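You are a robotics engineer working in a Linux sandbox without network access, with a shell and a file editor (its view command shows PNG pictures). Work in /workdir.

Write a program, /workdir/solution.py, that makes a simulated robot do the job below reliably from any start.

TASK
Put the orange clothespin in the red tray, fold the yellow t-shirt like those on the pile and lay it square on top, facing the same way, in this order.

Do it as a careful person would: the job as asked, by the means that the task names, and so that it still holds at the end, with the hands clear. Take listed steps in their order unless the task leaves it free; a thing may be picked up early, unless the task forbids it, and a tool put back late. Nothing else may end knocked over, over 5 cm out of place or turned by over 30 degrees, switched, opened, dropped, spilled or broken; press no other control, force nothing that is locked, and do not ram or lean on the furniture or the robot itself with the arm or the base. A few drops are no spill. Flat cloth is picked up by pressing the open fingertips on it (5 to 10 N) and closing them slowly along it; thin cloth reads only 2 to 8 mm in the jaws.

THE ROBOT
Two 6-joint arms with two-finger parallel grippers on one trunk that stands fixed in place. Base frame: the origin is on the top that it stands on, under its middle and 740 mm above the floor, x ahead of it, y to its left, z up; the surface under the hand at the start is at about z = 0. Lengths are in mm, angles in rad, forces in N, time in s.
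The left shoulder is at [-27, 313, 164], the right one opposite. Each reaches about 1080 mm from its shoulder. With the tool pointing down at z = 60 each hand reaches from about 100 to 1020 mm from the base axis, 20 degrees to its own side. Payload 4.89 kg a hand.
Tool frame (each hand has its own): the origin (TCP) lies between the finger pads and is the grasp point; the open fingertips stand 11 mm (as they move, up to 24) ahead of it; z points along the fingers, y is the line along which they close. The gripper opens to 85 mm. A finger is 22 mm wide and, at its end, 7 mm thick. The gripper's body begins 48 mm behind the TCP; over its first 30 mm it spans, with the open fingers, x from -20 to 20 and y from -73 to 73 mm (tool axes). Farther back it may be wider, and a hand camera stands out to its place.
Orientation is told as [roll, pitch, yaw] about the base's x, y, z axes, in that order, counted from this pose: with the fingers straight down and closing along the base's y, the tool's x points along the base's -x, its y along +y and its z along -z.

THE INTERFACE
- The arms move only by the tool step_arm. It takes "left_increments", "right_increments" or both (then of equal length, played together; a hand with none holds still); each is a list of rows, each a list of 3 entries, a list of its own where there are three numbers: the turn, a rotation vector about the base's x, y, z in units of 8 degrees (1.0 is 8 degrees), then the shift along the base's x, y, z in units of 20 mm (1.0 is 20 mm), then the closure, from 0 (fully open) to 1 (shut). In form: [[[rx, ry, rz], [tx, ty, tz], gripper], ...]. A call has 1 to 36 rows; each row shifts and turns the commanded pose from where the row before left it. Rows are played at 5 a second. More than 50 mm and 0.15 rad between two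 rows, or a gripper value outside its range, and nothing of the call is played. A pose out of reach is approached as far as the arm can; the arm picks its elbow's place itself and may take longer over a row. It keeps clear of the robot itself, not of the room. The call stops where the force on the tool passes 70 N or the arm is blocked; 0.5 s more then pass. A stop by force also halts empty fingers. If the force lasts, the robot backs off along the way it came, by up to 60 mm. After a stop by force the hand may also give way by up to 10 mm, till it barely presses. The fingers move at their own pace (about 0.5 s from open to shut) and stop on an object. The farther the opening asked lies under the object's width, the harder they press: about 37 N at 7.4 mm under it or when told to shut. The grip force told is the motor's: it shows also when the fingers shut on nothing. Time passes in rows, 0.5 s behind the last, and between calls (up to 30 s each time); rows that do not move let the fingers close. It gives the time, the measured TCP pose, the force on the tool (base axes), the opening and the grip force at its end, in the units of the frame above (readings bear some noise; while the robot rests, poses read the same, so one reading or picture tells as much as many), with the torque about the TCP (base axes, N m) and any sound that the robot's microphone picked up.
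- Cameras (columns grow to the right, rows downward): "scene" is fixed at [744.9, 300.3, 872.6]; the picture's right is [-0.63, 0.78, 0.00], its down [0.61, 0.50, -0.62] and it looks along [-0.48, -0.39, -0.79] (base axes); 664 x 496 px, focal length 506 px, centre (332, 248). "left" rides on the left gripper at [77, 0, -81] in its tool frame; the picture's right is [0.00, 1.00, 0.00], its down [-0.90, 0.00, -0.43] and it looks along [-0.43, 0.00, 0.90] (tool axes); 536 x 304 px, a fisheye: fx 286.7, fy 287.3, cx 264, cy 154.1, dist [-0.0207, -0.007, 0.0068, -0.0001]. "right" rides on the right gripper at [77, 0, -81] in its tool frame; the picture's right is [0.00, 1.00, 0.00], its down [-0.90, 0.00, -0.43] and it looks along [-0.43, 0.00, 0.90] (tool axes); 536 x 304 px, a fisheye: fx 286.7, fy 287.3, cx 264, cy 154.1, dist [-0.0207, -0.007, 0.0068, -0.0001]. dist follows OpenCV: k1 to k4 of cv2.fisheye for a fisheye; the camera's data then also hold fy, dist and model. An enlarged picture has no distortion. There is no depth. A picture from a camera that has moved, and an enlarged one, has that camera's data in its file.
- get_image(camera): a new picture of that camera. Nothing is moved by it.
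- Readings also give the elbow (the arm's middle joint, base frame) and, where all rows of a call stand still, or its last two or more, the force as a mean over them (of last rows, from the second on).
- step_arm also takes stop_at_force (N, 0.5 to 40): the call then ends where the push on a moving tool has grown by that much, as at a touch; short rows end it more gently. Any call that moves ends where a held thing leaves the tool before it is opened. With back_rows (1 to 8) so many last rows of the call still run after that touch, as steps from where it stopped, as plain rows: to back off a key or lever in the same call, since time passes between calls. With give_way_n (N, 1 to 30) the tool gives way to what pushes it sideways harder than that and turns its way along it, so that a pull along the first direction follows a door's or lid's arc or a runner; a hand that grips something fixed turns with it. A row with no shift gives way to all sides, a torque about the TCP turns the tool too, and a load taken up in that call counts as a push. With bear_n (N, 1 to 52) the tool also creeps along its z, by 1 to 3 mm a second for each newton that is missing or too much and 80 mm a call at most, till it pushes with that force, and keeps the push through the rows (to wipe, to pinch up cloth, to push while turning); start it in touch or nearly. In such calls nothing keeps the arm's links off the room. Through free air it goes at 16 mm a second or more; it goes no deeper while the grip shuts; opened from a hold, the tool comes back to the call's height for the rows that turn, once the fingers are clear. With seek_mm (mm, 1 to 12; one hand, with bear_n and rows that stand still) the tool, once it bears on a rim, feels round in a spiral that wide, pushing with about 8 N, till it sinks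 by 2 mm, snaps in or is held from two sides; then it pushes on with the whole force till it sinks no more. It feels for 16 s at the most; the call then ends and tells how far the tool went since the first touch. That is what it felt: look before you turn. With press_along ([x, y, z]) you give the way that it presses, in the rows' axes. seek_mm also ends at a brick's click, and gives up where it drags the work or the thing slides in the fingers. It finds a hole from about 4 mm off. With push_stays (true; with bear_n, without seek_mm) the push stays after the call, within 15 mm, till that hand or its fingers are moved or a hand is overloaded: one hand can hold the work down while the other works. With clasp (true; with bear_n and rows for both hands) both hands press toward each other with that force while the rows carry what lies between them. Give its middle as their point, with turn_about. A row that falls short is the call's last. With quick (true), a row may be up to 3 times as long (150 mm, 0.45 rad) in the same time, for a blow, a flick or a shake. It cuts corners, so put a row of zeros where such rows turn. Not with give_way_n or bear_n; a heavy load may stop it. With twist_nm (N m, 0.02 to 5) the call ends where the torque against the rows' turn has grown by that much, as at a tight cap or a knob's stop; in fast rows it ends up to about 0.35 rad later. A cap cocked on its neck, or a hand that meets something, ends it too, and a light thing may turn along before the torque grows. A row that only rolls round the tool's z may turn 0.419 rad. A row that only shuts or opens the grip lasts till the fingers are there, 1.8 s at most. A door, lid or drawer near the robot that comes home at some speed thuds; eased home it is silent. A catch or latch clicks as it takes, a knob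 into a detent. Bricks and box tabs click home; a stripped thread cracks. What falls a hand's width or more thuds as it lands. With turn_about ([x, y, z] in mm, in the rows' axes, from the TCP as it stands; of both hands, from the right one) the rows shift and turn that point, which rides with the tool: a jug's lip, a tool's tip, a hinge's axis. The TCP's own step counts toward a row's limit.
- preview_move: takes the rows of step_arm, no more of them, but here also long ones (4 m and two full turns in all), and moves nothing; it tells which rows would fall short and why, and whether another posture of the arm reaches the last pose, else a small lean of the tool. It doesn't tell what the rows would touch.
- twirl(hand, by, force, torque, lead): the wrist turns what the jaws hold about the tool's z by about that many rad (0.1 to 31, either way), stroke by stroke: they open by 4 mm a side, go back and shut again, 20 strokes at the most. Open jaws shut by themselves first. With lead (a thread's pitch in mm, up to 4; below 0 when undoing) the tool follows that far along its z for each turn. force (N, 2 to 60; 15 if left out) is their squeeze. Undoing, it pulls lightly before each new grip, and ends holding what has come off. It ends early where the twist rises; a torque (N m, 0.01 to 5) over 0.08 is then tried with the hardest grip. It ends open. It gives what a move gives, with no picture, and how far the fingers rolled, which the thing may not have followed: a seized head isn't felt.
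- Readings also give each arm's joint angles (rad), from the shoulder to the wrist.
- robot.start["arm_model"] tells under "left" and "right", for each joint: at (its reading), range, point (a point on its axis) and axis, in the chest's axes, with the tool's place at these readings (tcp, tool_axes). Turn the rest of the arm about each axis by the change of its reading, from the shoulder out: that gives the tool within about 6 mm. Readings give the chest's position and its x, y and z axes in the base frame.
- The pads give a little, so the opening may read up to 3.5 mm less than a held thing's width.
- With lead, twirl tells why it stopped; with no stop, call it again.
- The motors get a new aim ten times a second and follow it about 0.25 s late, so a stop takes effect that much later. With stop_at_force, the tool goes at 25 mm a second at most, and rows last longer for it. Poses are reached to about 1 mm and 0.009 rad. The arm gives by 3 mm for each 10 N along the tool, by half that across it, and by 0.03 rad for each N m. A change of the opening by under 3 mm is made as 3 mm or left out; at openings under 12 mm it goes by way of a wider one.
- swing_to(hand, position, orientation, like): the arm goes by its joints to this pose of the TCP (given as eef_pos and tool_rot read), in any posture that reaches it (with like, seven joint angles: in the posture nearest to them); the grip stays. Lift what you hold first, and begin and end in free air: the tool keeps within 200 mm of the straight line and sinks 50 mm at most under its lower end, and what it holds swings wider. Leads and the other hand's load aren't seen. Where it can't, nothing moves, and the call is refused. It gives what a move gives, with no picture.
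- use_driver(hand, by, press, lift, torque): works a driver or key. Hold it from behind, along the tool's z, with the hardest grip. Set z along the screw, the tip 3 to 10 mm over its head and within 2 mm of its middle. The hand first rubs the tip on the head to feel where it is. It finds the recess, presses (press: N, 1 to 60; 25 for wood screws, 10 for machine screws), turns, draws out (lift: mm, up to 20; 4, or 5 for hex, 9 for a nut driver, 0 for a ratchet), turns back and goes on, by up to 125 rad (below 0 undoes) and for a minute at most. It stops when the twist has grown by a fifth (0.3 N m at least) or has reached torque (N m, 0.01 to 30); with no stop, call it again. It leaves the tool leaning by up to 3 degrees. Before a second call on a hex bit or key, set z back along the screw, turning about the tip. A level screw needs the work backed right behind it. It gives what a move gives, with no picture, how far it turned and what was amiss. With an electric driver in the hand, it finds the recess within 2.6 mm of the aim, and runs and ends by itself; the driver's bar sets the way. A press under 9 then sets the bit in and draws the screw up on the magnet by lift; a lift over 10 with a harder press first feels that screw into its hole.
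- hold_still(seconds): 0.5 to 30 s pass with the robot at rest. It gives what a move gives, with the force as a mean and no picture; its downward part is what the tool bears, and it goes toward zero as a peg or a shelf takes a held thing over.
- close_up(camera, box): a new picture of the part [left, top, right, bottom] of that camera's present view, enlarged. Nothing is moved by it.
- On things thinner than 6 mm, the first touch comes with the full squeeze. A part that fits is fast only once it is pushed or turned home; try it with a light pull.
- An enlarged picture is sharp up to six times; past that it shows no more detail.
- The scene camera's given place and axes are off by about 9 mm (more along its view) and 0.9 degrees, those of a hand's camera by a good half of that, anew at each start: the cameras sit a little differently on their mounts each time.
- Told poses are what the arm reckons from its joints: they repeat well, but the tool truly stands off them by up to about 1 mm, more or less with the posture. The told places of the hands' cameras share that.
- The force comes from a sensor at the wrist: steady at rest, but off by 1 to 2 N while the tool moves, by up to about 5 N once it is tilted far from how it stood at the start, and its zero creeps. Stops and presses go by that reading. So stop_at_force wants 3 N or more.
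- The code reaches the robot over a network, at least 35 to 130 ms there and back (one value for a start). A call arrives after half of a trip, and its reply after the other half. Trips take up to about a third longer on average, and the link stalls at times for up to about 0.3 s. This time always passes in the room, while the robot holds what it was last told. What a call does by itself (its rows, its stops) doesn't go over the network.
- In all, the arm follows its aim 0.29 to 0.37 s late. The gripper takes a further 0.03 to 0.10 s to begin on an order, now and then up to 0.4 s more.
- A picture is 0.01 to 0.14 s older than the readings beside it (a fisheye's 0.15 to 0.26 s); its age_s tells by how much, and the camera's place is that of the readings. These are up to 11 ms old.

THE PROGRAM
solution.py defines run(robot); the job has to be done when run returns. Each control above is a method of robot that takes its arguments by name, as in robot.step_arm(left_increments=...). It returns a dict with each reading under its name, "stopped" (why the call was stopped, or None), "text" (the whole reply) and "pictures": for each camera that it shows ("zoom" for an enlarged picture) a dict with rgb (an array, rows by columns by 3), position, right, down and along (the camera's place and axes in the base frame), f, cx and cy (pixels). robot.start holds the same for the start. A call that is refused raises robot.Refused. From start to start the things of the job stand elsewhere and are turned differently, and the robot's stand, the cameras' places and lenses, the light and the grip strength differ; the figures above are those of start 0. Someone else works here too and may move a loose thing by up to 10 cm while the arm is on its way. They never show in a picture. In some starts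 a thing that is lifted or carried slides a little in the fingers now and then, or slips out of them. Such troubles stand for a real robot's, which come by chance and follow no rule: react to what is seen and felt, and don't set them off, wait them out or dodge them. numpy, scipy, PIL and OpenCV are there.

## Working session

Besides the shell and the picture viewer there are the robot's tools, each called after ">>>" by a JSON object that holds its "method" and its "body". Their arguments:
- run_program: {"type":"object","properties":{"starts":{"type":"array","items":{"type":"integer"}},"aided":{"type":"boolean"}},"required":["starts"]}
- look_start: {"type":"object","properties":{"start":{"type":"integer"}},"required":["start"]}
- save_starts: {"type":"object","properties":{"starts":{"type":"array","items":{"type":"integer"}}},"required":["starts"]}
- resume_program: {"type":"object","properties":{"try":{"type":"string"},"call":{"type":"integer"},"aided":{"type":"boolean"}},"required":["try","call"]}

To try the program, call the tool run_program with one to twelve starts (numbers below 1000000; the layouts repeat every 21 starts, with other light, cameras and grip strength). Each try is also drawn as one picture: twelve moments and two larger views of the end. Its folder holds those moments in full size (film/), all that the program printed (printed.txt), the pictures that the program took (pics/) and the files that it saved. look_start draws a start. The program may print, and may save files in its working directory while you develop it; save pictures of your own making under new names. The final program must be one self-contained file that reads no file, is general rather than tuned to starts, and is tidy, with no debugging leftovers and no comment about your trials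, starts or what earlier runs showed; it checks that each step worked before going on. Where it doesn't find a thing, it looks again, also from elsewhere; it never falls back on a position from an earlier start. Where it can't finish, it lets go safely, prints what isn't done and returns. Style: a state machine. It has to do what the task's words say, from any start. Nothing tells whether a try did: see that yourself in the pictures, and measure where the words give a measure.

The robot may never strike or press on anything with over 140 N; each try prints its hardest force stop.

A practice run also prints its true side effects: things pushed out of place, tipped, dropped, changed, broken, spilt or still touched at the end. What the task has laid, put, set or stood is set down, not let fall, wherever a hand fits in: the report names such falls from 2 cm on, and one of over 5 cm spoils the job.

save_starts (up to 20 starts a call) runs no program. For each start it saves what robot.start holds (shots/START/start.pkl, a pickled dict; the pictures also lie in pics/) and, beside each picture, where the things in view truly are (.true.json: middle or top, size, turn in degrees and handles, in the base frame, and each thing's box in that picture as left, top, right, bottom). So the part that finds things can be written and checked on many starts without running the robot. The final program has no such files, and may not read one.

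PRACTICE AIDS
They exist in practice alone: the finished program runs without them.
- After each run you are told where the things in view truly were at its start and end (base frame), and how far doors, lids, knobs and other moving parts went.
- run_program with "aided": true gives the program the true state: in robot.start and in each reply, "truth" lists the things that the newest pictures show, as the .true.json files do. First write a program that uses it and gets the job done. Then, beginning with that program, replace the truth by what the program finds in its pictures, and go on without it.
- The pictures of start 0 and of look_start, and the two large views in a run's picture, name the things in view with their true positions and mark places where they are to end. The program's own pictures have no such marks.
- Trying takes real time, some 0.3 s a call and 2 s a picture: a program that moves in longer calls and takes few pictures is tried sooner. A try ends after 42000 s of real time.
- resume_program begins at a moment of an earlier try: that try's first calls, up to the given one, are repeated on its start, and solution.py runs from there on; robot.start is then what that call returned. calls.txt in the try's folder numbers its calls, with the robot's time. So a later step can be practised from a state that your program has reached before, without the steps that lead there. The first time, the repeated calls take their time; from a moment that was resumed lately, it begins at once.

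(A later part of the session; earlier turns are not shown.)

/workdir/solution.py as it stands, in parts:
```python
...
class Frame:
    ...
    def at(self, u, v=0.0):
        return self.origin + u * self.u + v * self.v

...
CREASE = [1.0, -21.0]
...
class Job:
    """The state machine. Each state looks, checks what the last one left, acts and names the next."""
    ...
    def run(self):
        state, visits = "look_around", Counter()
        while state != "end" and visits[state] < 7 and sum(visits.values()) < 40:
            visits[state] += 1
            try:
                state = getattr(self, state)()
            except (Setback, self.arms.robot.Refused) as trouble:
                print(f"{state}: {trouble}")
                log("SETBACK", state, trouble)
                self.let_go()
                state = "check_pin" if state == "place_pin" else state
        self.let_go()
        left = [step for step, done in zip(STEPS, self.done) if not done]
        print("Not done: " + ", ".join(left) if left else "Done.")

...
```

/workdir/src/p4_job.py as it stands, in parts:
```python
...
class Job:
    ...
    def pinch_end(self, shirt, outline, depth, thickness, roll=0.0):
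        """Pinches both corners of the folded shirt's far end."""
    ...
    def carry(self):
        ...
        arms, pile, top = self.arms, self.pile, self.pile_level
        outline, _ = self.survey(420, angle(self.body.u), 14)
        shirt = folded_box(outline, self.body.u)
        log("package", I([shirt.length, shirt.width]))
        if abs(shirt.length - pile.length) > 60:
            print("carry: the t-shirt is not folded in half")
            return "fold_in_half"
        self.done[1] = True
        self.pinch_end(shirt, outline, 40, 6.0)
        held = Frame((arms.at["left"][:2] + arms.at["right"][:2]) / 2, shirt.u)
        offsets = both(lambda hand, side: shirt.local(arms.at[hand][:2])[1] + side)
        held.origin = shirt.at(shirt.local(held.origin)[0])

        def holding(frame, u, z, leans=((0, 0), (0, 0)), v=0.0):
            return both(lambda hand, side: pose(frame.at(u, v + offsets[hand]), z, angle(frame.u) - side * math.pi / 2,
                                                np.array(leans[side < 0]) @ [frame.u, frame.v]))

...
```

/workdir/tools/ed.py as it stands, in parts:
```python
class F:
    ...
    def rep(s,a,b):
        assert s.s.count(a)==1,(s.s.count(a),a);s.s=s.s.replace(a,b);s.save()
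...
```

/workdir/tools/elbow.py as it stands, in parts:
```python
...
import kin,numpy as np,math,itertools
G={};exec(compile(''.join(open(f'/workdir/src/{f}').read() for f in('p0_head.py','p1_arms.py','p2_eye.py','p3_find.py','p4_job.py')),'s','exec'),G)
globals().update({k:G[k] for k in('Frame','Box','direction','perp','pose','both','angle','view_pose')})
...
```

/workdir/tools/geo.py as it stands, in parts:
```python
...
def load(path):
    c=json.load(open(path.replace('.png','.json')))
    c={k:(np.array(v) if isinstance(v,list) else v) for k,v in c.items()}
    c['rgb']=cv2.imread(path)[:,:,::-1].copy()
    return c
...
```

```bash
cd /workdir && cat tools/build.sh dev/dbg.py dev/carry_base.py; ls dev tools runs | head -150; cat tools/dry.py
```

```text
#!/bin/bash
cd /workdir; cat src/p0*.py dev/dbg.py src/p[1-9]*.py "$@" > solution.py; python3 -c "exec(open('solution.py').read())"
import time
T0 = time.time()
def log(*a):
    with open("log.txt", "a") as f: print(f"[{time.time()-T0:.0f}]", *a, file=f)
def I(a): return np.round(np.array(a, float)).astype(int).tolist()


SCENE = {}
def shot(robot, P, half=230, tag=""):
    c = SCENE
    if not c: c.update(robot.get_image(camera="scene")["pictures"]["scene"])
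    d = np.array(P, float) - c["position"]; z = d @ c["along"]
    u, v, r = c["cx"] + c["f"] * (d @ c["right"]) / z, c["cy"] + c["f"] * (d @ c["down"]) / z, half * c["f"] / z
    u, v = np.clip(u, r, 663 - r), np.clip(v, r, 495 - r)
    rep = robot.close_up(camera="scene", box=[int(u - r), int(v - r), int(u + r), int(v + r)])
    for t in rep.get("truth", []):
        if "yellow" in t["name"]: log(tag, {k: t[k] for k in ("own_corners", "corners", "top_z", "neck", "lies_open")})

def setup(robot, pile_xy, pile_deg):
    job = Job(robot); arms = job.arms
    arms.at = both(lambda h, _: arms.measured(h, 0))
    job.pile = Box(np.array(pile_xy, float), direction(math.radians(pile_deg)), 217, 179); job.pile_level = 42
    return job, arms
dev:
base.py
base2.py
carry_base.py
dbg.py
e1.py
e2.py
e3.py
e4.py
e5.py
e6.py
mounts.pkl
r1.py
r10.py
r11.py
r2.py
r3.py
r4.py
r5.py
r6.py
r7.py
r8.py
r9.py
src_016
src_019
stop_cuffs.py
t1.py

runs:
003_start0
004_start0
004_start19
004_start4
004_start8
005_start1
005_start10
005_start11
005_start13
005_start17
005_start3
005_start5
005_start9
006_start0
006_start1
006_start10
006_start11
006_start13
006_start16
006_start17
006_start2
006_start3
006_start4
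006_start5
006_start9
007_start0
007_start1
007_start10
007_start11
007_start13
007_start16
007_start17
007_start2
007_start3
007_start4
007_start5
007_start9
008_start0
009_start0
010_start0
011_start0
012_start0
012_start1
012_start10
012_start11
012_start13
012_start16
012_start17
012_start2
012_start3
012_start4
012_start5
012_start9
013_start0
014_start4
015_start0
015_start13
015_start14
015_start4
015_start6
015_start9
016_start1
016_start10
016_start12
016_start15
016_start18
016_start19
016_start2
016_start20
016_start4
016_start6
016_start7
016_start8
017_start100
017_start101
017_start102
017_start103
017_start104
017_start105
017_start106
017_start107
017_start108
017_start109
017_start13
017_start6
018_start109
019_start100
019_start101
019_start102
019_start105
019_start108
019_start109
019_start110
019_start111
019_start114
019_start116
019_start118
019_start119
020_start105
021_start105
022_start100
022_start101
022_start103
022_start104
022_start105
022_start106
022_start107
022_start109
022_start110
022_start111
022_start119
022_start122
023_start105
024_start111
025_start110

tools:
build.sh
crop.py
dry.py
ed.py
"""dry run of the cloth part with ideal outlines: prints the tightest clearances per move"""
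import sys,os;sys.path.insert(0,'/workdir/tools')
import kin,numpy as np,math,pickle
src=open('/workdir/solution.py').read();G={};exec(compile(src,'sol','exec'),G);os.chdir('/tmp')
globals().update({k:G[k] for k in('Frame','Box','direction','perp','AHEAD','pose','Job','Arms','Setback')})
TH=int(os.environ.get('TH',12))
def dense(P):
    P=np.array(P,float);return np.vstack([np.linspace(a,b,int(np.linalg.norm(b-a))+2) for a,b in zip(P,np.roll(P,-1,0))])
def tight(s,paths):
    worst={};a=dict(s.at)
    for k in range(len(next(iter(paths.values())))):
        b={**a,**{h:v[k] for h,v in paths.items()}}
        for t in (.25,.5,.75,1):
            ps={h:a[h]+(b[h]-a[h])*t for h in a};o,K=kin.clear(ps)
            if 'IK' in o: worst['IK']=(-99,o['IK'],[kin.I(ps[h][:3]) for h in o['IK']]);continue
            for h in ps: o[h[0]+'j6']=(round(175-abs(math.degrees(ps[h][3]-K[h]['hd']))),);o[h[0]+'D']=(816-o[h[0]+'D'],)
            for kk,vv in o.items():
                if 'hd' not in kk and vv[0]<TH and (kk not in worst or vv[0]<worst[kk][0]): worst[kk]=vv+(k,)
        a=b
    return worst
def dry(c,dl,T,pc,pf,tray):
    class R: start=pickle.load(open('/workdir/shots/0/start.pkl','rb')); Refused=KeyError
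    j=Job(R);a=j.arms;a.at={'left':G['view_pose']((300,180),420),'right':G['REST']['right']}
    j.table_edge=T;j.pile=Box(np.array(pc,float),direction(pf),217,179);j.pile_level=42;j.tray=Box(np.array(tray,float),AHEAD,100,90)
    j.board=np.array([j.pile.at(u,v) for u,v in((-130,110),(243,110),(243,-110),(-130,-110))]);j.shirt_at=np.array(c,float)
    def where():
        fr=sys._getframe(2);o=[]
        while fr.f_code.co_name!='dry':
            if fr.f_code.co_name not in('move','travel','<genexpr>'): o.append(f'{fr.f_code.co_name}:{fr.f_lineno}')
            fr=fr.f_back
        return o
    def play(s,paths,step,turn,**kw):
        if kw.get('stop_at_force') and len(paths)==2 and step==5: paths={h:[v[0]+np.array([0,-50 if h=='left' else 50,0,0,0,0,0])] for h,v in paths.items()};s.readings['stopped']=None
        s.rows(paths,step,turn);w=tight(s,paths)
        if w: print('  ',where(),w)
        s.at={**s.at,**{h:v[-1] for h,v in paths.items()}}
    def first(s,choices):
        best=None
        for p in choices:
            m=min([v[0]-(22 if k=='arms' else 0) for k,v in tight(s,p).items()]+[12])
            if m>=0: return p
            if best is None or m>best[0]: best=(m,p)
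        print('   NONE',where(),best[0]);return best[1]
    Arms.play=play;Arms.first_in_reach=first;Arms.measured0=getattr(Arms,'measured0',Arms.measured);Arms.measured=lambda s,h,w:s.at[h] if hasattr(s,'at') else Arms.measured0(s,h,w)
    Arms.opening=lambda s,h:4;Arms.squeeze=lambda s,h:25;Job.view=lambda s,h:None;G['drift']=lambda *a:(np.zeros(2),1);G['lies_face_up']=lambda *a:False
    G['log']=lambda *x: print('    ',*x) if x[0] in('place','leans','cuffs') else None
    H=Frame(np.array(c,float),direction(math.radians(dl)));G['find_cuffs']=lambda o:[(H.at(-42,97),38),(H.at(-33,-98),62)]
    half=[(0,50),(12,56),(55,200),(95,235),(165,195),(168,160),(437,160)];fold=[(0,50),(20,90),(437,66)]
    def shape(l,r,f): return dense([f.at(u,v) for u,v in l]+[f.at(u,-v) for u,v in r[::-1]])
    out={};G["find_pile"]=lambda *a:j.pile;G["find_tray"]=lambda *a:j.tray;G["pin_lies_in"]=lambda *a:True
    G['find_shirt']=lambda *a:out['o']
    def step(name,o): out['o']=o;return getattr(j,name)()
    step('spread',dense([H.at(u,v) for u,v in((100,100),(100,-100),(-100,-100),(-100,100))]))
    f=Frame(j.shirt_at+(140,0),-AHEAD);step('lay_flat',shape([(0,230),(60,160),(275,160)],[(0,230),(60,160),(275,160)],f))
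    f=Frame(j.shirt_at-215*j.hem_way,j.hem_way)
    assert step('check_flat',shape(half,half,f))=='fold_side'
    step('fold_side',shape(half,half,f));step('fold_side',shape(fold,half,f));assert step('fold_side',shape(fold,fold,f))=='fold_in_half'
    step('fold_in_half',shape(fold,fold,f));pk=[(0,50),(20,90),(225,80)];step('carry',shape(pk,pk,f));step('check_pile',shape(pk,pk,Frame(j.pile.at(112),-j.pile.u)))
if __name__=='__main__':
    C={0:((425,-478),0,787,(103,203),.02,(288,155)),20:((448,-484),44,787,(100,224),-.02,(328,223)),19:((458,-550),12,787,(84,217),-.07,(263,141)),4:((334,-436),14,688,(3,205),.03,(218,191)),6:((284,-415),24,638,(-5,191),.175,(198,221))}
    for s in map(int,sys.argv[1:]): print(s);dry(*C[s])
```

```bash
cd /workdir && cat > /tmp/e.py <<'EOF'
exec(open('/workdir/tools/ed.py').read())
f=F('p4_job.py')
f.rep("self.pinch_end(shirt, outline, 40, 6.0)","self.pinch_end(shirt, outline, 40, 6.0, 0.09)")
EOF
python3 /tmp/e.py; tools/build.sh; TH=30 python3 tools/dry.py 0 19 4 6 2>&1 | cut -c1-260; cat tools/ed.py; cat dev/r11.py; cat /tmp/v4.py; cat tools/tops.py
```

```text
0
     cuffs [[383, -381], [392, -576]] holding [ 3.830e+02 -3.810e+02  1.427e+01 -1.520e+00 -2.000e-02  3.500e-01
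  0.000e+00] [393, -598, 108]
     place [330, -280] 52 hem [[395, -10], [395, -330]]
   ['fold_in_half:1083', 'step:52'] {'rj6': (20, 12)}
   ['release:751', 'fold_in_half:1085', 'step:52'] {'rj6': (16, 3)}
   ['look_at_pile:801', 'carry:1093', 'step:52'] {'rj6': (16, 0)}
     leans [array([-0.45, -0.3 ]), array([0.25, 0.  ])]
19
     cuffs [[397, -464], [446, -653]] holding [ 3.9675e+02 -4.6385e+02  1.4270e+01 -1.3200e+00 -9.0000e-02  3.4000e-01
  0.0000e+00] [452, -674, 108]
     place [330, -270] 52 hem [[395, -10], [395, -330]]
   ['fold_in_half:1083', 'step:52'] {'rj6': (21, 12)}
   ['release:751', 'fold_in_half:1085', 'step:52'] {'rj6': (17, 3)}
   ['look_at_pile:801', 'carry:1093', 'step:52'] {'rj6': (17, 0)}
     leans [array([-0.45, -0.3 ]), array([0.25, 0.  ])]
   ['carry:1121', 'step:52'] {'lself': (21, 'cam', 'link', 2)}
   ['release:751', 'carry:1123', 'step:52'] {'lself': (25, 'cam', 'link', 0)}
4
     cuffs [[270, -352], [326, -539]] holding [ 2.6978e+02 -3.5204e+02  1.4270e+01 -1.2800e+00  3.5000e-01  3.4000e-01
  0.0000e+00] [490, -160, 470]
     place [310, -250] 60 hem [[375, -10], [375, -330]]
   ['fold_in_half:1083', 'step:52'] {'rj6': (19, 12)}
   ['release:751', 'fold_in_half:1085', 'step:52'] {'rj6': (15, 3)}
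   ['look_at_pile:801', 'carry:1093', 'step:52'] {'rj6': (15, 0)}
     leans [array([-0.55, -0.3 ]), array([0.45, 0.  ])]
   ['carry:1121', 'step:52'] {'rpole': (21, 'cam', 2), 'arms': (27, 'w1', 'w3', 2)}
   ['release:751', 'carry:1123', 'step:52'] {'arms': (22, 'w1', 'w3', 3), 'rpole': (7, 'w2', 3)}
   ['check_pile:1131', 'step:52'] {'arms': (22, 'w1', 'w3', 0), 'rpole': (9, 'w2', 0)}
6
     cuffs [[206, -343], [294, -518]] holding [ 2.7065e+02 -3.1621e+02  1.4270e+01 -1.1100e+00  2.9000e-01  3.1000e-01
  0.0000e+00] [490, -160, 470]
     place [250, -240] 56 hem [[325, -20], [325, -340]]
   ['fold_in_half:1083', 'step:52'] {'rj6': (22, 12)}
   ['release:751', 'fold_in_half:1085', 'step:52'] {'rj6': (17, 3), 'arms': (20, 'w3', 'upper', 2)}
   ['look_at_pile:801', 'carry:1093', 'step:52'] {'arms': (29, 'kn', 'link', 0), 'rj6': (17, 0)}
     leans [array([-0.45, -0.3 ]), array([0.62, 0.  ])]
   ['carry:1121', 'step:52'] {'rpole': (23, 'cam', 2)}
   ['release:751', 'carry:1123', 'step:52'] {'rpole': (6, 'cam', 3)}
   ['check_pile:1131', 'step:52'] {'rpole': (8, 'cam', 0)}
class F:
    def __init__(s,p): s.p='/workdir/src/'+p;s.s=open(s.p).read()
    def rep(s,a,b):
        assert s.s.count(a)==1,(s.s.count(a),a);s.s=s.s.replace(a,b);s.save()
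    def between(s,a,b,new):
        i=s.s.index(a);j=s.s.index(b,i);s.s=s.s[:i]+new+s.s[j:];s.save()
    def save(s): open(s.p,'w').write(s.s)

def run(robot):
    job, arms = setup(robot, (102, 203), 1.6); pile, top = job.pile, 42
    half = distance(*arms.at.values()) / 2
    def holding(frame, u, z, leans=((0, 0), (0, 0)), v=0.0):
        return both(lambda hand, side: pose(frame.at(u, v + side * half), z, angle(frame.u) - side * math.pi / 2, np.array(leans[side < 0]) @ [frame.u, frame.v]))
    mid = lambda: np.mean([p[:3] for p in arms.at.values()], axis=0)
    shot(robot, mid() - (0, 0, 110), 170, "lifted")
    rear = 38 - 233 / 2
    leans = ((-0.45, -0.3), (0.25, 0))
    for u, v, z in ((280, -11, 238), (224, -11, 223), (209, -11, 203), (179, -9, 178), (149, -8, 153), (104, -6, 115), (59, -4, 78), (0, -1, 34)):
        arms.move(in_turn(holding(pile, rear + u, top + z, leans, v)), 25)
        shot(robot, [*pile.at(50), 130], 170, (u, z))
    job.release(HANDS, -24 * pile.u, 32)
    shot(robot, [*pile.at(50), 130], 170, "end")
exec(open('/workdir/tools/lib.py').read())
from tops import mounts
ims=[];lb=[]
for s in sys.argv[2:]:
    d=f'runs/{sys.argv[1]}_start{s}';L=open(d+'/log.txt').read();M=mounts(d)['right']
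    m=re.findall(r'flat (\[.*?\]) (\S+)',L)[-1];fr=Frame(np.array(eval(m[0]),float),direction(math.radians(float(m[1]))))
    fs=sorted(glob.glob(d+'/pics/*zoom.png'));J=[json.load(open(f.replace('.png','.json'))) for f in fs]
    def cut(f,u0,u1,z):
        v=View(load(f),*M);U,V=np.meshgrid(np.arange(u0,u1,1.),np.arange(-130,130,1.),indexing='ij')
        P=fr.origin+U[...,None]*fr.u+V[...,None]*fr.v;r=v.sight(np.dstack([P,np.full(U.shape,z)]));px=(v.centre+v.focal*r[...,:2]/r[...,2:]).astype(np.float32)
        return cv2.remap(v.picture['rgb'],px,None,cv2.INTER_CUBIC)
    a=[f for f,j in zip(fs,J) if abs(j['position'][2]-520)<4 and j['position'][1]<50 and j['position'][0]>250][-1];b=[f for f,j in zip(fs,J) if abs(j['position'][2]-420)<4 and j['position'][1]<0][-1]
    ims.append(np.vstack([cut(a,-20,470,6),cut(b,-20,270,14)]));lb.append(s)
show(ims,6,1,lb)
exec(open('/workdir/tools/lib.py').read())
def mounts(d):
    L=open(d+'/log.txt').read();o={}
    for h in HANDS:
        m=re.findall(rf'mount {h} (\[.*?\]) \d+ \[(.*?)\]',L)[-1];o[h]=(np.array(eval(m[0])),np.array(m[1].split(),float))
    return o
if __name__=='__main__':
  ims=[];lb=[]
  for d in sorted(sum([glob.glob(f'/workdir/runs/{r}_start*') for r in sys.argv[1:]],[])):
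    L=open(d+'/log.txt').read()
    if 'on pile' not in L: continue
    m=re.search(r'pile (\S+) (\[.*?\]) (\S+) (\[.*?\])',L);pile=Box(np.array(eval(m.group(2)),float),direction(math.radians(float(m.group(3)))),229,189)
    p=load(sorted(glob.glob(d+'/pics/*zoom.png'))[-1]);v=View(p,*mounts(d)['left']);pl=v.plan(62,pile.origin,160,1.0)
    im=pl.rgb.copy();c=((pile.corners()-pl.grid[0,0])[:,::-1]).round().astype(np.int32);cv2.polylines(im,[c],True,(255,0,255),1)
    ims.append(im[::-1,::-1]);lb.append(d.split('/')[-1].replace('_start',' '));print(lb[-1],re.findall(r'package.*|on pile.*',L)[-2:])
  show(ims,4,1,lb)
```

```bash
cd /workdir && ls runs/025_start110 runs/025_start110/pics | head -40; cat runs/025_start110/log.txt | cut -c1-700; python3 - <<'EOF'
import json,glob
for f in glob.glob('shots/0/pics/*scene*.true.json')+glob.glob('shots/0/*.true.json'):
    for t in json.load(open(f)):
        if isinstance(t,dict) and ('tee' in t.get('name','') or 'shirt' in t.get('name','')): print(t)
EOF
```

```text
runs/025_start110:
calls.txt
film
film.png
log.txt
pics
printed.txt
solution.py

runs/025_start110/pics:
142_scene.json
142_scene.png
143_zoom.json
143_zoom.png
145_zoom.json
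145_zoom.png
147_zoom.json
147_zoom.png
149_zoom.json
149_zoom.png
151_zoom.json
151_zoom.png
153_zoom.json
153_zoom.png
156_zoom.json
156_zoom.png
158_zoom.json
158_zoom.png
160_zoom.json
160_zoom.png
162_zoom.json
162_zoom.png
[1820] lifted {'own_corners': [[321.0, -213.0, 122.0], [447.0, -286.0, 128.0], [355.0, -218.0, 155.0], [427.0, -254.0, 181.0]], 'corners': [[416.0, -319.0, 138.0], [466.0, -266.0, 192.0], [319.0, -161.0, 297.0], [277.0, -202.0, 127.0]], 'top_z': 312.0, 'neck': [386.0, -209.0, 73.0], 'lies_open': 0.1}
[1989] (280, 238) {'own_corners': [[286.0, 282.0, 119.0], [297.0, 102.0, 131.0], [294.0, 221.0, 148.0], [304.0, 177.0, 146.0]], 'corners': [[310.0, 101.0, 290.0], [320.0, 310.0, 105.0], [262.0, 311.0, 126.0], [251.0, 113.0, 137.0]], 'top_z': 309.0, 'neck': [323.0, 218.0, 77.0], 'lies_open': 0.11}
[2032] (224, 223) {'own_corners': [[233.0, 283.0, 104.0], [242.0, 100.0, 116.0], [239.0, 219.0, 133.0], [248.0, 175.0, 132.0]], 'corners': [[268.0, 112.0, 144.0], [270.0, 309.0, 91.0], [212.0, 311.0, 110.0], [202.0, 105.0, 129.0]], 'top_z': 294.0, 'neck': [270.0, 217.0, 63.0], 'lies_open': 0.11}
[2069] (209, 203) {'own_corners': [[216.0, 282.0, 85.0], [228.0, 100.0, 95.0], [222.0, 219.0, 112.0], [231.0, 175.0, 112.0]], 'corners': [[254.0, 112.0, 124.0], [252.0, 309.0, 71.0], [194.0, 311.0, 91.0], [188.0, 105.0, 108.0]], 'top_z': 274.0, 'neck': [257.0, 216.0, 44.0], 'lies_open': 0.11}
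[2111] (179, 178) {'own_corners': [[198.0, 282.0, 59.0], [205.0, 101.0, 70.0], [195.0, 218.0, 86.0], [208.0, 176.0, 87.0]], 'corners': [[244.0, 113.0, 43.0], [241.0, 300.0, 42.0], [171.0, 310.0, 64.0], [165.0, 106.0, 82.0]], 'top_z': 249.0, 'neck': [258.0, 214.0, 39.0], 'lies_open': 0.13}
[2154] (149, 153) {'own_corners': [[195.0, 282.0, 54.0], [171.0, 101.0, 45.0], [165.0, 218.0, 60.0], [191.0, 176.0, 66.0]], 'corners': [[251.0, 121.0, 41.0], [231.0, 296.0, 22.0], [166.0, 313.0, 107.0], [132.0, 105.0, 60.0]], 'top_z': 224.0, 'neck': [258.0, 213.0, 38.0], 'lies_open': 0.17}
[2211] (104, 115) {'own_corners': [[195.0, 282.0, 54.0], [151.0, 98.0, 29.0], [164.0, 218.0, 56.0], [191.0, 177.0, 65.0]], 'corners': [[251.0, 119.0, 42.0], [237.0, 284.0, 16.0], [118.0, 308.0, 93.0], [105.0, 105.0, 108.0]], 'top_z': 186.0, 'neck': [258.0, 212.0, 39.0], 'lies_open': 0.22}
[2273] (59, 78) {'own_corners': [[191.0, 285.0, 54.0], [141.0, 100.0, 24.0], [164.0, 217.0, 56.0], [188.0, 175.0, 67.0]], 'corners': [[66.0, 102.0, 82.0], [251.0, 123.0, 42.0], [228.0, 304.0, 31.0], [69.0, 290.0, 103.0]], 'top_z': 149.0, 'neck': [258.0, 212.0, 41.0], 'lies_open': 0.28}
[2328] (0, 34) {'own_corners': [[164.0, 290.0, 56.0], [120.0, 80.0, 37.0], [135.0, 218.0, 58.0], [152.0, 173.0, 63.0]], 'corners': [[20.0, 106.0, 66.0], [197.0, 107.0, 65.0], [193.0, 310.0, 58.0], [9.0, 288.0, 96.0]], 'top_z': 105.0, 'neck': [217.0, 214.0, 54.0], 'lies_open': 0.3}
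[2378] end {'own_corners': [[165.0, 290.0, 56.0], [120.0, 81.0, 34.0], [135.0, 218.0, 58.0], [153.0, 173.0, 63.0]], 'corners': [[0.0, 111.0, 83.0], [198.0, 107.0, 64.0], [193.0, 310.0, 57.0], [-4.0, 285.0, 84.0]], 'top_z': 98.0, 'neck': [218.0, 213.0, 54.0], 'lies_open': 0.33}
```

```bash
cd /workdir && cat > dev/hook_taper.py <<'EOF'

SCENE = {}
def shot(robot, P, half=230, tag=""):
    c = SCENE
    d = np.array(P, float) - c["position"]; z = d @ c["along"]
    u, v, r = c["cx"] + c["f"] * (d @ c["right"]) / z, c["cy"] + c["f"] * (d @ c["down"]) / z, half * c["f"] / z
    u, v = np.clip(u, r, 663 - r), np.clip(v, r, 495 - r)
    rep = robot.close_up(camera="scene", box=[int(u - r), int(v - r), int(u + r), int(v + r)])
    for t in rep.get("truth", []):
        if "yellow" in t["name"]: log0("TRUTH", tag, {k: t.get(k) for k in ("own_corners", "corners", "top_z", "neck", "lies_open")})
log0 = log
def run(robot):
    global log
    SCENE.update(robot.start["pictures"]["scene"])
    k = int(robot.start["pictures"]["scene"]["rgb"].sum()) % 3
    CREASE[:] = [-4.0, (-14.0, -22.0, -30.0)[k]]
    log0("CREASE", CREASE)
    job = Job(robot)
    def log(*a):
        log0(*a)
        if a[0] in ("strip", "package"): shot(robot, [*job.shirt_at, 10], 260, a[0])
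        if a[0] == "leans": shot(robot, np.mean([p[:3] for p in job.arms.at.values()], axis=0) - (0, 0, 110), 170, "lifted")
    job.run()
    if job.pile: shot(robot, [*job.pile.origin, 60], 170, "end")
EOF
tools/build.sh dev/hook_taper.py; sed -i 's/sum(visits.values()) < 40/sum(visits.values()) < 20/' solution.py; grep -c "< 20:" solution.py
```

```text
1
```

>>> {"method": "run_program", "body": {"starts": [111,105,119,130,131,140,143,126,145,146,128,132], "aided": true}}

```text
start 111: the program ran to its end; ended at 97 s after 138 calls; force stops 0; side effects: none; picture: runs/026_start111/film.png
truly, at the start (base frame, mm): orange clothespin middle [181.0, 339.0, 17.0], turned -129.0 degrees; red tray inside top [198.0, 221.0, 15.0], turned 27.0 degrees; yellow t-shirt middle [284.0, -415.0, 28.0], its own corners (two of the hem, then the upper outer ends) [[221.0, -398.0, 2.0], [250.0, -485.0, 2.0], [281.0, -512.0, 1.0], [239.0, -333.0, 1.0]], the middle of its top edge [384.0, -434.0, 2.0], 20% lying open; red tray middle [198.0, 221.0, 26.0], turned 27.0 degrees
truly, at the end (base frame, mm): orange clothespin middle [199.0, 221.0, 23.0], turned -107.0 degrees; red tray inside top [198.0, 221.0, 15.0], turned 27.0 degrees; yellow t-shirt middle [284.0, -415.0, 28.0], its own corners (two of the hem, then the upper outer ends) [[221.0, -398.0, 2.0], [250.0, -485.0, 2.0], [281.0, -512.0, 1.0], [239.0, -333.0, 1.0]], the middle of its top edge [384.0, -434.0, 2.0], 20% lying open; red tray middle [198.0, 221.0, 26.0], turned 27.0 degrees
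spread: no posture reaches there
spread: no posture reaches there
spread: no posture reaches there
spread: no posture reaches there
spread: no posture reaches there
spread: no posture reaches there
spread: no posture reaches there
Not done: fold the t-shirt, lay it square on the pile

start 105: the program ran to its end; ended at 229 s after 144 calls; force stops 0; side effects: none; picture: runs/026_start105/film.png
truly, at the start (base frame, mm): orange clothespin middle [370.0, 253.0, 8.0], turned 159.0 degrees; red tray inside top [288.0, 155.0, 15.0], turned -90.0 degrees; yellow t-shirt middle [424.0, -478.0, 28.0], its own corners (two of the hem, then the upper outer ends) [[373.0, -437.0, 2.0], [365.0, -528.0, 2.0], [383.0, -566.0, 1.0], [416.0, -385.0, 1.0]], the middle of its top edge [508.0, -537.0, 2.0], 20% lying open; red tray middle [288.0, 155.0, 26.0], turned -90.0 degrees
truly, at the end (base frame, mm): orange clothespin middle [288.0, 154.0, 23.0], turned 140.0 degrees; red tray inside top [288.0, 155.0, 15.0], turned -90.0 degrees; yellow t-shirt middle [95.0, 200.0, 67.0], its own corners (two of the hem, then the upper outer ends) [[180.0, 199.0, 55.0], [174.0, 190.0, 63.0], [154.0, 245.0, 67.0], [155.0, 143.0, 72.0]], the middle of its top edge [206.0, 215.0, 54.0], 25% lying open; folded blue t-shirt middle [105.0, 202.0, 42.0], turned -89.0 degrees; folded green t-shirt middle [103.0, 205.0, 21.0], turned -91.0 degrees; laundry board middle [160.0, 205.0, 6.0], turned -90.0 degrees; red tray middle [288.0, 155.0, 26.0], turned -90.0 degrees
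Done.

start 119: the program ran to its end; ended at 232 s after 138 calls; force stops 0; side effects: none; picture: runs/026_start119/film.png
truly, at the start (base frame, mm): orange clothespin middle [317.0, 343.0, 7.0], turned -173.0 degrees; red tray inside top [315.0, 192.0, 15.0], turned 2.0 degrees; yellow t-shirt middle [438.0, -468.0, 28.0], its own corners (two of the hem, then the upper outer ends) [[374.0, -454.0, 2.0], [408.0, -540.0, 2.0], [440.0, -565.0, 1.0], [389.0, -389.0, 1.0]], the middle of its top edge [539.0, -483.0, 2.0], 20% lying open; canning lid middle [480.0, 680.0, 211.0], turned -10.0 degrees; canning lid middle [380.0, 680.0, 211.0], turned -10.0 degrees; new apple sauce jar middle [480.0, 680.0, 157.0], turned -10.0 degrees; new plum jam jar middle [380.0, 680.0, 157.0], turned -10.0 degrees; empty can middle [565.0, 670.0, 161.0], turned 10.0 degrees; empty can middle [640.0, 670.0, 161.0], turned -30.0 degrees; empty can middle [640.0, 755.0, 161.0], turned 50.0 degrees; jar sealer middle [165.0, 780.0, 230.0], turned 0.0 degrees; red tray middle [315.0, 192.0, 26.0], turned 2.0 degrees
truly, at the end (base frame, mm): orange clothespin middle [317.0, 191.0, 22.0], turned -135.0 degrees; red tray inside top [315.0, 192.0, 15.0], turned 2.0 degrees; yellow t-shirt middle [91.0, 219.0, 68.0], its own corners (two of the hem, then the upper outer ends) [[179.0, 205.0, 55.0], [166.0, 185.0, 59.0], [159.0, 255.0, 63.0], [145.0, 152.0, 74.0]], the middle of its top edge [205.0, 233.0, 54.0], 25% lying open; folded blue t-shirt middle [103.0, 224.0, 42.0], turned -93.0 degrees; folded green t-shirt middle [101.0, 224.0, 21.0], turned -95.0 degrees; laundry board middle [158.0, 223.0, 6.0], turned -94.0 degrees; red tray middle [315.0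, 192.0, 26.0], turned 2.0 degrees
Done.

start 130: the program ran to its end; ended at 241 s after 159 calls; force stops 0; side effects: none; picture: runs/026_start130/film.png
truly, at the start (base frame, mm): orange clothespin middle [188.0, 341.0, 8.0], turned 80.0 degrees; red tray inside top [218.0, 191.0, 15.0], turned 100.0 degrees; yellow t-shirt middle [334.0, -436.0, 28.0], its own corners (two of the hem, then the upper outer ends) [[274.0, -409.0, 2.0], [289.0, -500.0, 2.0], [315.0, -531.0, 1.0], [303.0, -348.0, 1.0]], the middle of its top edge [429.0, -472.0, 2.0], 21% lying open
truly, at the end (base frame, mm): orange clothespin middle [206.0, 201.0, 23.0], turned 50.0 degrees; red tray inside top [218.0, 191.0, 15.0], turned 100.0 degrees; yellow t-shirt middle [-5.0, 204.0, 68.0], its own corners (two of the hem, then the upper outer ends) [[74.0, 249.0, 54.0], [41.0, 167.0, 56.0], [48.0, 199.0, 67.0], [65.0, 162.0, 68.0]], the middle of its top edge [120.0, 226.0, 54.0], 28% lying open; folded blue t-shirt middle [5.0, 202.0, 42.0], turned -89.0 degrees; folded green t-shirt middle [3.0, 205.0, 21.0], turned -91.0 degrees; laundry board middle [60.0, 205.0, 6.0], turned -90.0 degrees; red tray middle [218.0, 191.0, 26.0], turned 100.0 degrees
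truly, parts that move: fabric dyes drawer slides from 0 (shut) to 241 (open) mm: 0 at the start, 0 to 0 on the way, 0 at the end
Done.

start 131: the program ran to its end; ended at 212 s after 129 calls; force stops 0; side effects: none; picture: runs/026_start131/film.png
truly, at the start (base frame, mm): orange clothespin middle [294.0, 262.0, 19.0], turned -108.0 degrees; red tray inside top [288.0, 155.0, 15.0], turned -90.0 degrees; yellow t-shirt middle [513.0, -472.0, 28.0], its own corners (two of the hem, then the upper outer ends) [[451.0, -452.0, 2.0], [476.0, -540.0, 2.0], [505.0, -569.0, 1.0], [473.0, -388.0, 1.0]], the middle of its top edge [612.0, -497.0, 2.0], 21% lying open; red tray middle [288.0, 155.0, 26.0], turned -90.0 degrees
truly, at the end (base frame, mm): orange clothespin middle [288.0, 155.0, 23.0], turned -139.0 degrees; red tray inside top [288.0, 155.0, 15.0], turned -90.0 degrees; yellow t-shirt middle [96.0, 200.0, 69.0], its own corners (two of the hem, then the upper outer ends) [[161.0, 177.0, 54.0], [158.0, 175.0, 57.0], [141.0, 251.0, 70.0], [155.0, 142.0, 73.0]], the middle of its top edge [223.0, 222.0, 48.0], 25% lying open; folded blue t-shirt middle [105.0, 202.0, 42.0], turned -89.0 degrees; folded green t-shirt middle [103.0, 205.0, 21.0], turned -91.0 degrees; laundry board middle [160.0, 205.0, 6.0], turned -90.0 degrees; red tray middle [288.0, 155.0, 26.0], turned -90.0 degrees
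Done.

start 140: the program ran to its end; ended at 229 s after 139 calls; force stops 0; side effects: none; picture: runs/026_start140/film.png
truly, at the start (base frame, mm): orange clothespin middle [317.0, 343.0, 7.0], turned -173.0 degrees; red tray inside top [315.0, 192.0, 15.0], turned 2.0 degrees; yellow t-shirt middle [438.0, -468.0, 28.0], its own corners (two of the hem, then the upper outer ends) [[374.0, -454.0, 2.0], [408.0, -540.0, 2.0], [440.0, -565.0, 1.0], [389.0, -389.0, 1.0]], the middle of its top edge [539.0, -483.0, 2.0], 20% lying open; red tray middle [315.0, 192.0, 26.0], turned 2.0 degrees
truly, at the end (base frame, mm): orange clothespin middle [315.0, 192.0, 22.0], turned -135.0 degrees; red tray inside top [315.0, 192.0, 15.0], turned 2.0 degrees; yellow t-shirt middle [89.0, 228.0, 69.0], its own corners (two of the hem, then the upper outer ends) [[183.0, 268.0, 60.0], [145.0, 174.0, 61.0], [137.0, 250.0, 63.0], [151.0, 194.0, 69.0]], the middle of its top edge [208.0, 234.0, 54.0], 27% lying open; folded blue t-shirt middle [103.0, 224.0, 42.0], turned -93.0 degrees; folded green t-shirt middle [101.0, 224.0, 21.0], turned -95.0 degrees; laundry board middle [158.0, 223.0, 6.0], turned -94.0 degrees
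Done.

start 143: the program ran to its end; ended at 216 s after 134 calls; force stops 0; side effects: none; picture: runs/026_start143/film.png
truly, at the start (base frame, mm): orange clothespin middle [301.0, 363.0, 8.0], turned -174.0 degrees; red tray inside top [339.0, 190.0, 15.0], turned 85.0 degrees; yellow t-shirt middle [502.0, -462.0, 28.0], its own corners (two of the hem, then the upper outer ends) [[437.0, -458.0, 2.0], [483.0, -537.0, 2.0], [519.0, -557.0, 1.0], [442.0, -391.0, 1.0]], the middle of its top edge [604.0, -461.0, 2.0], 20% lying open; red tray middle [339.0, 190.0, 26.0], turned 85.0 degrees
truly, at the end (base frame, mm): orange clothespin middle [337.0, 190.0, 23.0], turned -144.0 degrees; red tray inside top [339.0, 190.0, 15.0], turned 85.0 degrees; yellow t-shirt middle [88.0, 176.0, 68.0], its own corners (two of the hem, then the upper outer ends) [[182.0, 196.0, 58.0], [147.0, 127.0, 66.0], [155.0, 210.0, 62.0], [143.0, 116.0, 74.0]], the middle of its top edge [198.0, 206.0, 54.0], 25% lying open; folded blue t-shirt middle [104.0, 183.0, 42.0], turned -88.0 degrees; folded green t-shirt middle [102.0, 187.0, 21.0], turned -91.0 degrees; laundry board middle [159.0, 187.0, 6.0], turned -89.0 degrees
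Done.

start 126: the program ran to its end; ended at 221 s after 138 calls; force stops 0; side effects: none; picture: runs/026_start126/film.png
truly, at the start (base frame, mm): orange clothespin middle [370.0, 253.0, 8.0], turned 159.0 degrees; red tray inside top [288.0, 155.0, 15.0], turned -90.0 degrees; yellow t-shirt middle [424.0, -478.0, 28.0], its own corners (two of the hem, then the upper outer ends) [[373.0, -437.0, 2.0], [365.0, -528.0, 2.0], [383.0, -566.0, 1.0], [416.0, -385.0, 1.0]], the middle of its top edge [508.0, -537.0, 2.0], 20% lying open; red tray middle [288.0, 155.0, 26.0], turned -90.0 degrees
truly, at the end (base frame, mm): orange clothespin middle [289.0, 154.0, 23.0], turned 140.0 degrees; red tray inside top [288.0, 155.0, 15.0], turned -90.0 degrees; yellow t-shirt middle [97.0, 202.0, 68.0], its own corners (two of the hem, then the upper outer ends) [[196.0, 258.0, 61.0], [154.0, 158.0, 55.0], [152.0, 232.0, 62.0], [159.0, 161.0, 63.0]], the middle of its top edge [210.0, 226.0, 55.0], 26% lying open; folded blue t-shirt middle [105.0, 202.0, 42.0], turned -89.0 degrees; folded green t-shirt middle [103.0, 205.0, 21.0], turned -91.0 degrees; laundry board middle [160.0, 205.0, 6.0], turned -90.0 degrees; red tray middle [288.0, 155.0, 26.0], turned -90.0 degrees
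Done.

start 145: the program ran to its end; ended at 227 s after 133 calls; force stops 0; side effects: none; picture: runs/026_start145/film.png
truly, at the start (base frame, mm): orange clothespin middle [340.0, 323.0, 8.0], turned -137.0 degrees; red tray inside top [263.0, 141.0, 15.0], turned -98.0 degrees; yellow t-shirt middle [458.0, -550.0, 28.0], its own corners (two of the hem, then the upper outer ends) [[400.0, -520.0, 2.0], [410.0, -611.0, 2.0], [434.0, -644.0, 1.0], [432.0, -461.0, 1.0]], the middle of its top edge [551.0, -591.0, 2.0], 21% lying open; red tray middle [263.0, 141.0, 26.0], turned -98.0 degrees
truly, at the end (base frame, mm): orange clothespin middle [263.0, 140.0, 23.0], turned -148.0 degrees; red tray inside top [263.0, 141.0, 15.0], turned -98.0 degrees; yellow t-shirt middle [74.0, 209.0, 68.0], its own corners (two of the hem, then the upper outer ends) [[176.0, 239.0, 54.0], [125.0, 188.0, 62.0], [122.0, 244.0, 70.0], [130.0, 145.0, 58.0]], the middle of its top edge [198.0, 193.0, 54.0], 27% lying open; folded blue t-shirt middle [87.0, 212.0, 42.0], turned -96.0 degrees; folded green t-shirt middle [86.0, 210.0, 21.0], turned -99.0 degrees; laundry board middle [142.0, 208.0, 6.0], turned -98.0 degrees; red tray middle [263.0, 141.0, 26.0], turned -98.0 degrees
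Done.

start 146: the program ran to its end; ended at 210 s after 137 calls; force stops 0; side effects: none; picture: runs/026_start146/film.png
truly, at the start (base frame, mm): orange clothespin middle [270.0, 338.0, 16.0], turned 43.0 degrees; red tray inside top [328.0, 223.0, 15.0], turned 81.0 degrees; yellow t-shirt middle [448.0, -484.0, 28.0], its own corners (two of the hem, then the upper outer ends) [[383.0, -490.0, 2.0], [441.0, -561.0, 2.0], [479.0, -575.0, 1.0], [378.0, -423.0, 1.0]], the middle of its top edge [549.0, -467.0, 2.0], 20% lying open; canning lid middle [480.0, 680.0, 211.0], turned -10.0 degrees; empty can middle [565.0, 670.0, 161.0], turned 10.0 degrees; canning lid middle [380.0, 680.0, 211.0], turned -10.0 degrees; new apple sauce jar middle [480.0, 680.0, 157.0], turned -10.0 degrees; empty can middle [640.0, 670.0, 161.0], turned -30.0 degrees; empty can middle [640.0, 755.0, 161.0], turned 50.0 degrees; new plum jam jar middle [380.0, 680.0, 157.0], turned -10.0 degrees; jar sealer pump middle [235.0, 800.0, 256.0], slid to -0.0 (shut 0.0, open 40.0); jar sealer head middle [120.0, 771.0, 287.0], slid to 0.2 (shut 0.0, open 36.0); jar sealer middle [165.0, 780.0, 230.0], turned 0.0 degrees
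truly, at the end (base frame, mm): orange clothespin middle [324.0, 225.0, 22.0], turned -53.0 degrees; red tray inside top [328.0, 223.0, 15.0], turned 81.0 degrees; yellow t-shirt middle [90.0, 207.0, 66.0], its own corners (two of the hem, then the upper outer ends) [[169.0, 226.0, 60.0], [142.0, 155.0, 63.0], [142.0, 235.0, 66.0], [150.0, 143.0, 67.0]], the middle of its top edge [210.0, 220.0, 54.0], 26% lying open; folded blue t-shirt middle [98.0, 210.0, 42.0], turned -88.0 degrees; folded green t-shirt middle [97.0, 214.0, 21.0], turned -90.0 degrees; laundry board middle [153.0, 214.0, 6.0], turned -89.0 degrees
truly, parts that move: jar sealer pump slides from 0 (shut) to 40 (open) mm: -0 at the start, -0 to -0 on the way, -0 at the end; jar sealer head slides from 0 (shut) to 36 (open) mm: 0.2 at the start, 0.2 to 0.2 on the way, 0.2 at the end
Done.

start 128: the program ran to its end; ended at 228 s after 131 calls; force stops 0; side effects: none; picture: runs/026_start128/film.png
truly, at the start (base frame, mm): orange clothespin middle [293.0, 303.0, 19.0], turned -105.0 degrees; red tray inside top [263.0, 149.0, 15.0], turned -96.0 degrees; yellow t-shirt middle [445.0, -511.0, 28.0], its own corners (two of the hem, then the upper outer ends) [[392.0, -473.0, 2.0], [390.0, -565.0, 2.0], [409.0, -601.0, 1.0], [431.0, -419.0, 1.0]], the middle of its top edge [532.0, -563.0, 2.0], 21% lying open; red tray middle [263.0, 149.0, 26.0], turned -96.0 degrees
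truly, at the end (base frame, mm): orange clothespin middle [263.0, 149.0, 23.0], turned -145.0 degrees; red tray inside top [263.0, 149.0, 15.0], turned -96.0 degrees; yellow t-shirt middle [75.0, 216.0, 68.0], its own corners (two of the hem, then the upper outer ends) [[147.0, 193.0, 54.0], [136.0, 165.0, 62.0], [116.0, 256.0, 62.0], [135.0, 157.0, 77.0]], the middle of its top edge [194.0, 231.0, 54.0], 24% lying open; folded blue t-shirt middle [86.0, 216.0, 42.0], turned -95.0 degrees; folded green t-shirt middle [84.0, 215.0, 21.0], turned -98.0 degrees; laundry board middle [141.0, 213.0, 6.0], turned -96.0 degrees; red tray middle [263.0, 149.0, 26.0], turned -96.0 degrees
Done.

start 132: the program ran to its end; ended at 88 s after 138 calls; force stops 0; side effects: none; picture: runs/026_start132/film.png
truly, at the start (base frame, mm): orange clothespin middle [181.0, 339.0, 17.0], turned -129.0 degrees; red tray inside top [198.0, 221.0, 15.0], turned 27.0 degrees; yellow t-shirt middle [284.0, -415.0, 28.0], its own corners (two of the hem, then the upper outer ends) [[221.0, -398.0, 2.0], [250.0, -485.0, 2.0], [281.0, -512.0, 1.0], [239.0, -333.0, 1.0]], the middle of its top edge [384.0, -434.0, 2.0], 20% lying open
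truly, at the end (base frame, mm): orange clothespin middle [198.0, 223.0, 23.0], turned -103.0 degrees; red tray inside top [198.0, 221.0, 15.0], turned 27.0 degrees; yellow t-shirt middle [284.0, -415.0, 28.0], its own corners (two of the hem, then the upper outer ends) [[221.0, -398.0, 2.0], [250.0, -485.0, 2.0], [281.0, -512.0, 1.0], [239.0, -333.0, 1.0]], the middle of its top edge [384.0, -434.0, 2.0], 20% lying open; empty can middle [490.0, 720.0, 161.0], turned -30.0 degrees; red tray middle [198.0, 221.0, 26.0], turned 27.0 degrees
spread: no posture reaches there
spread: no posture reaches there
spread: no posture reaches there
spread: no posture reaches there
spread: no posture reaches there
spread: no posture reaches there
spread: no posture reaches there
Not done: fold the t-shirt, lay it square on the pile
```

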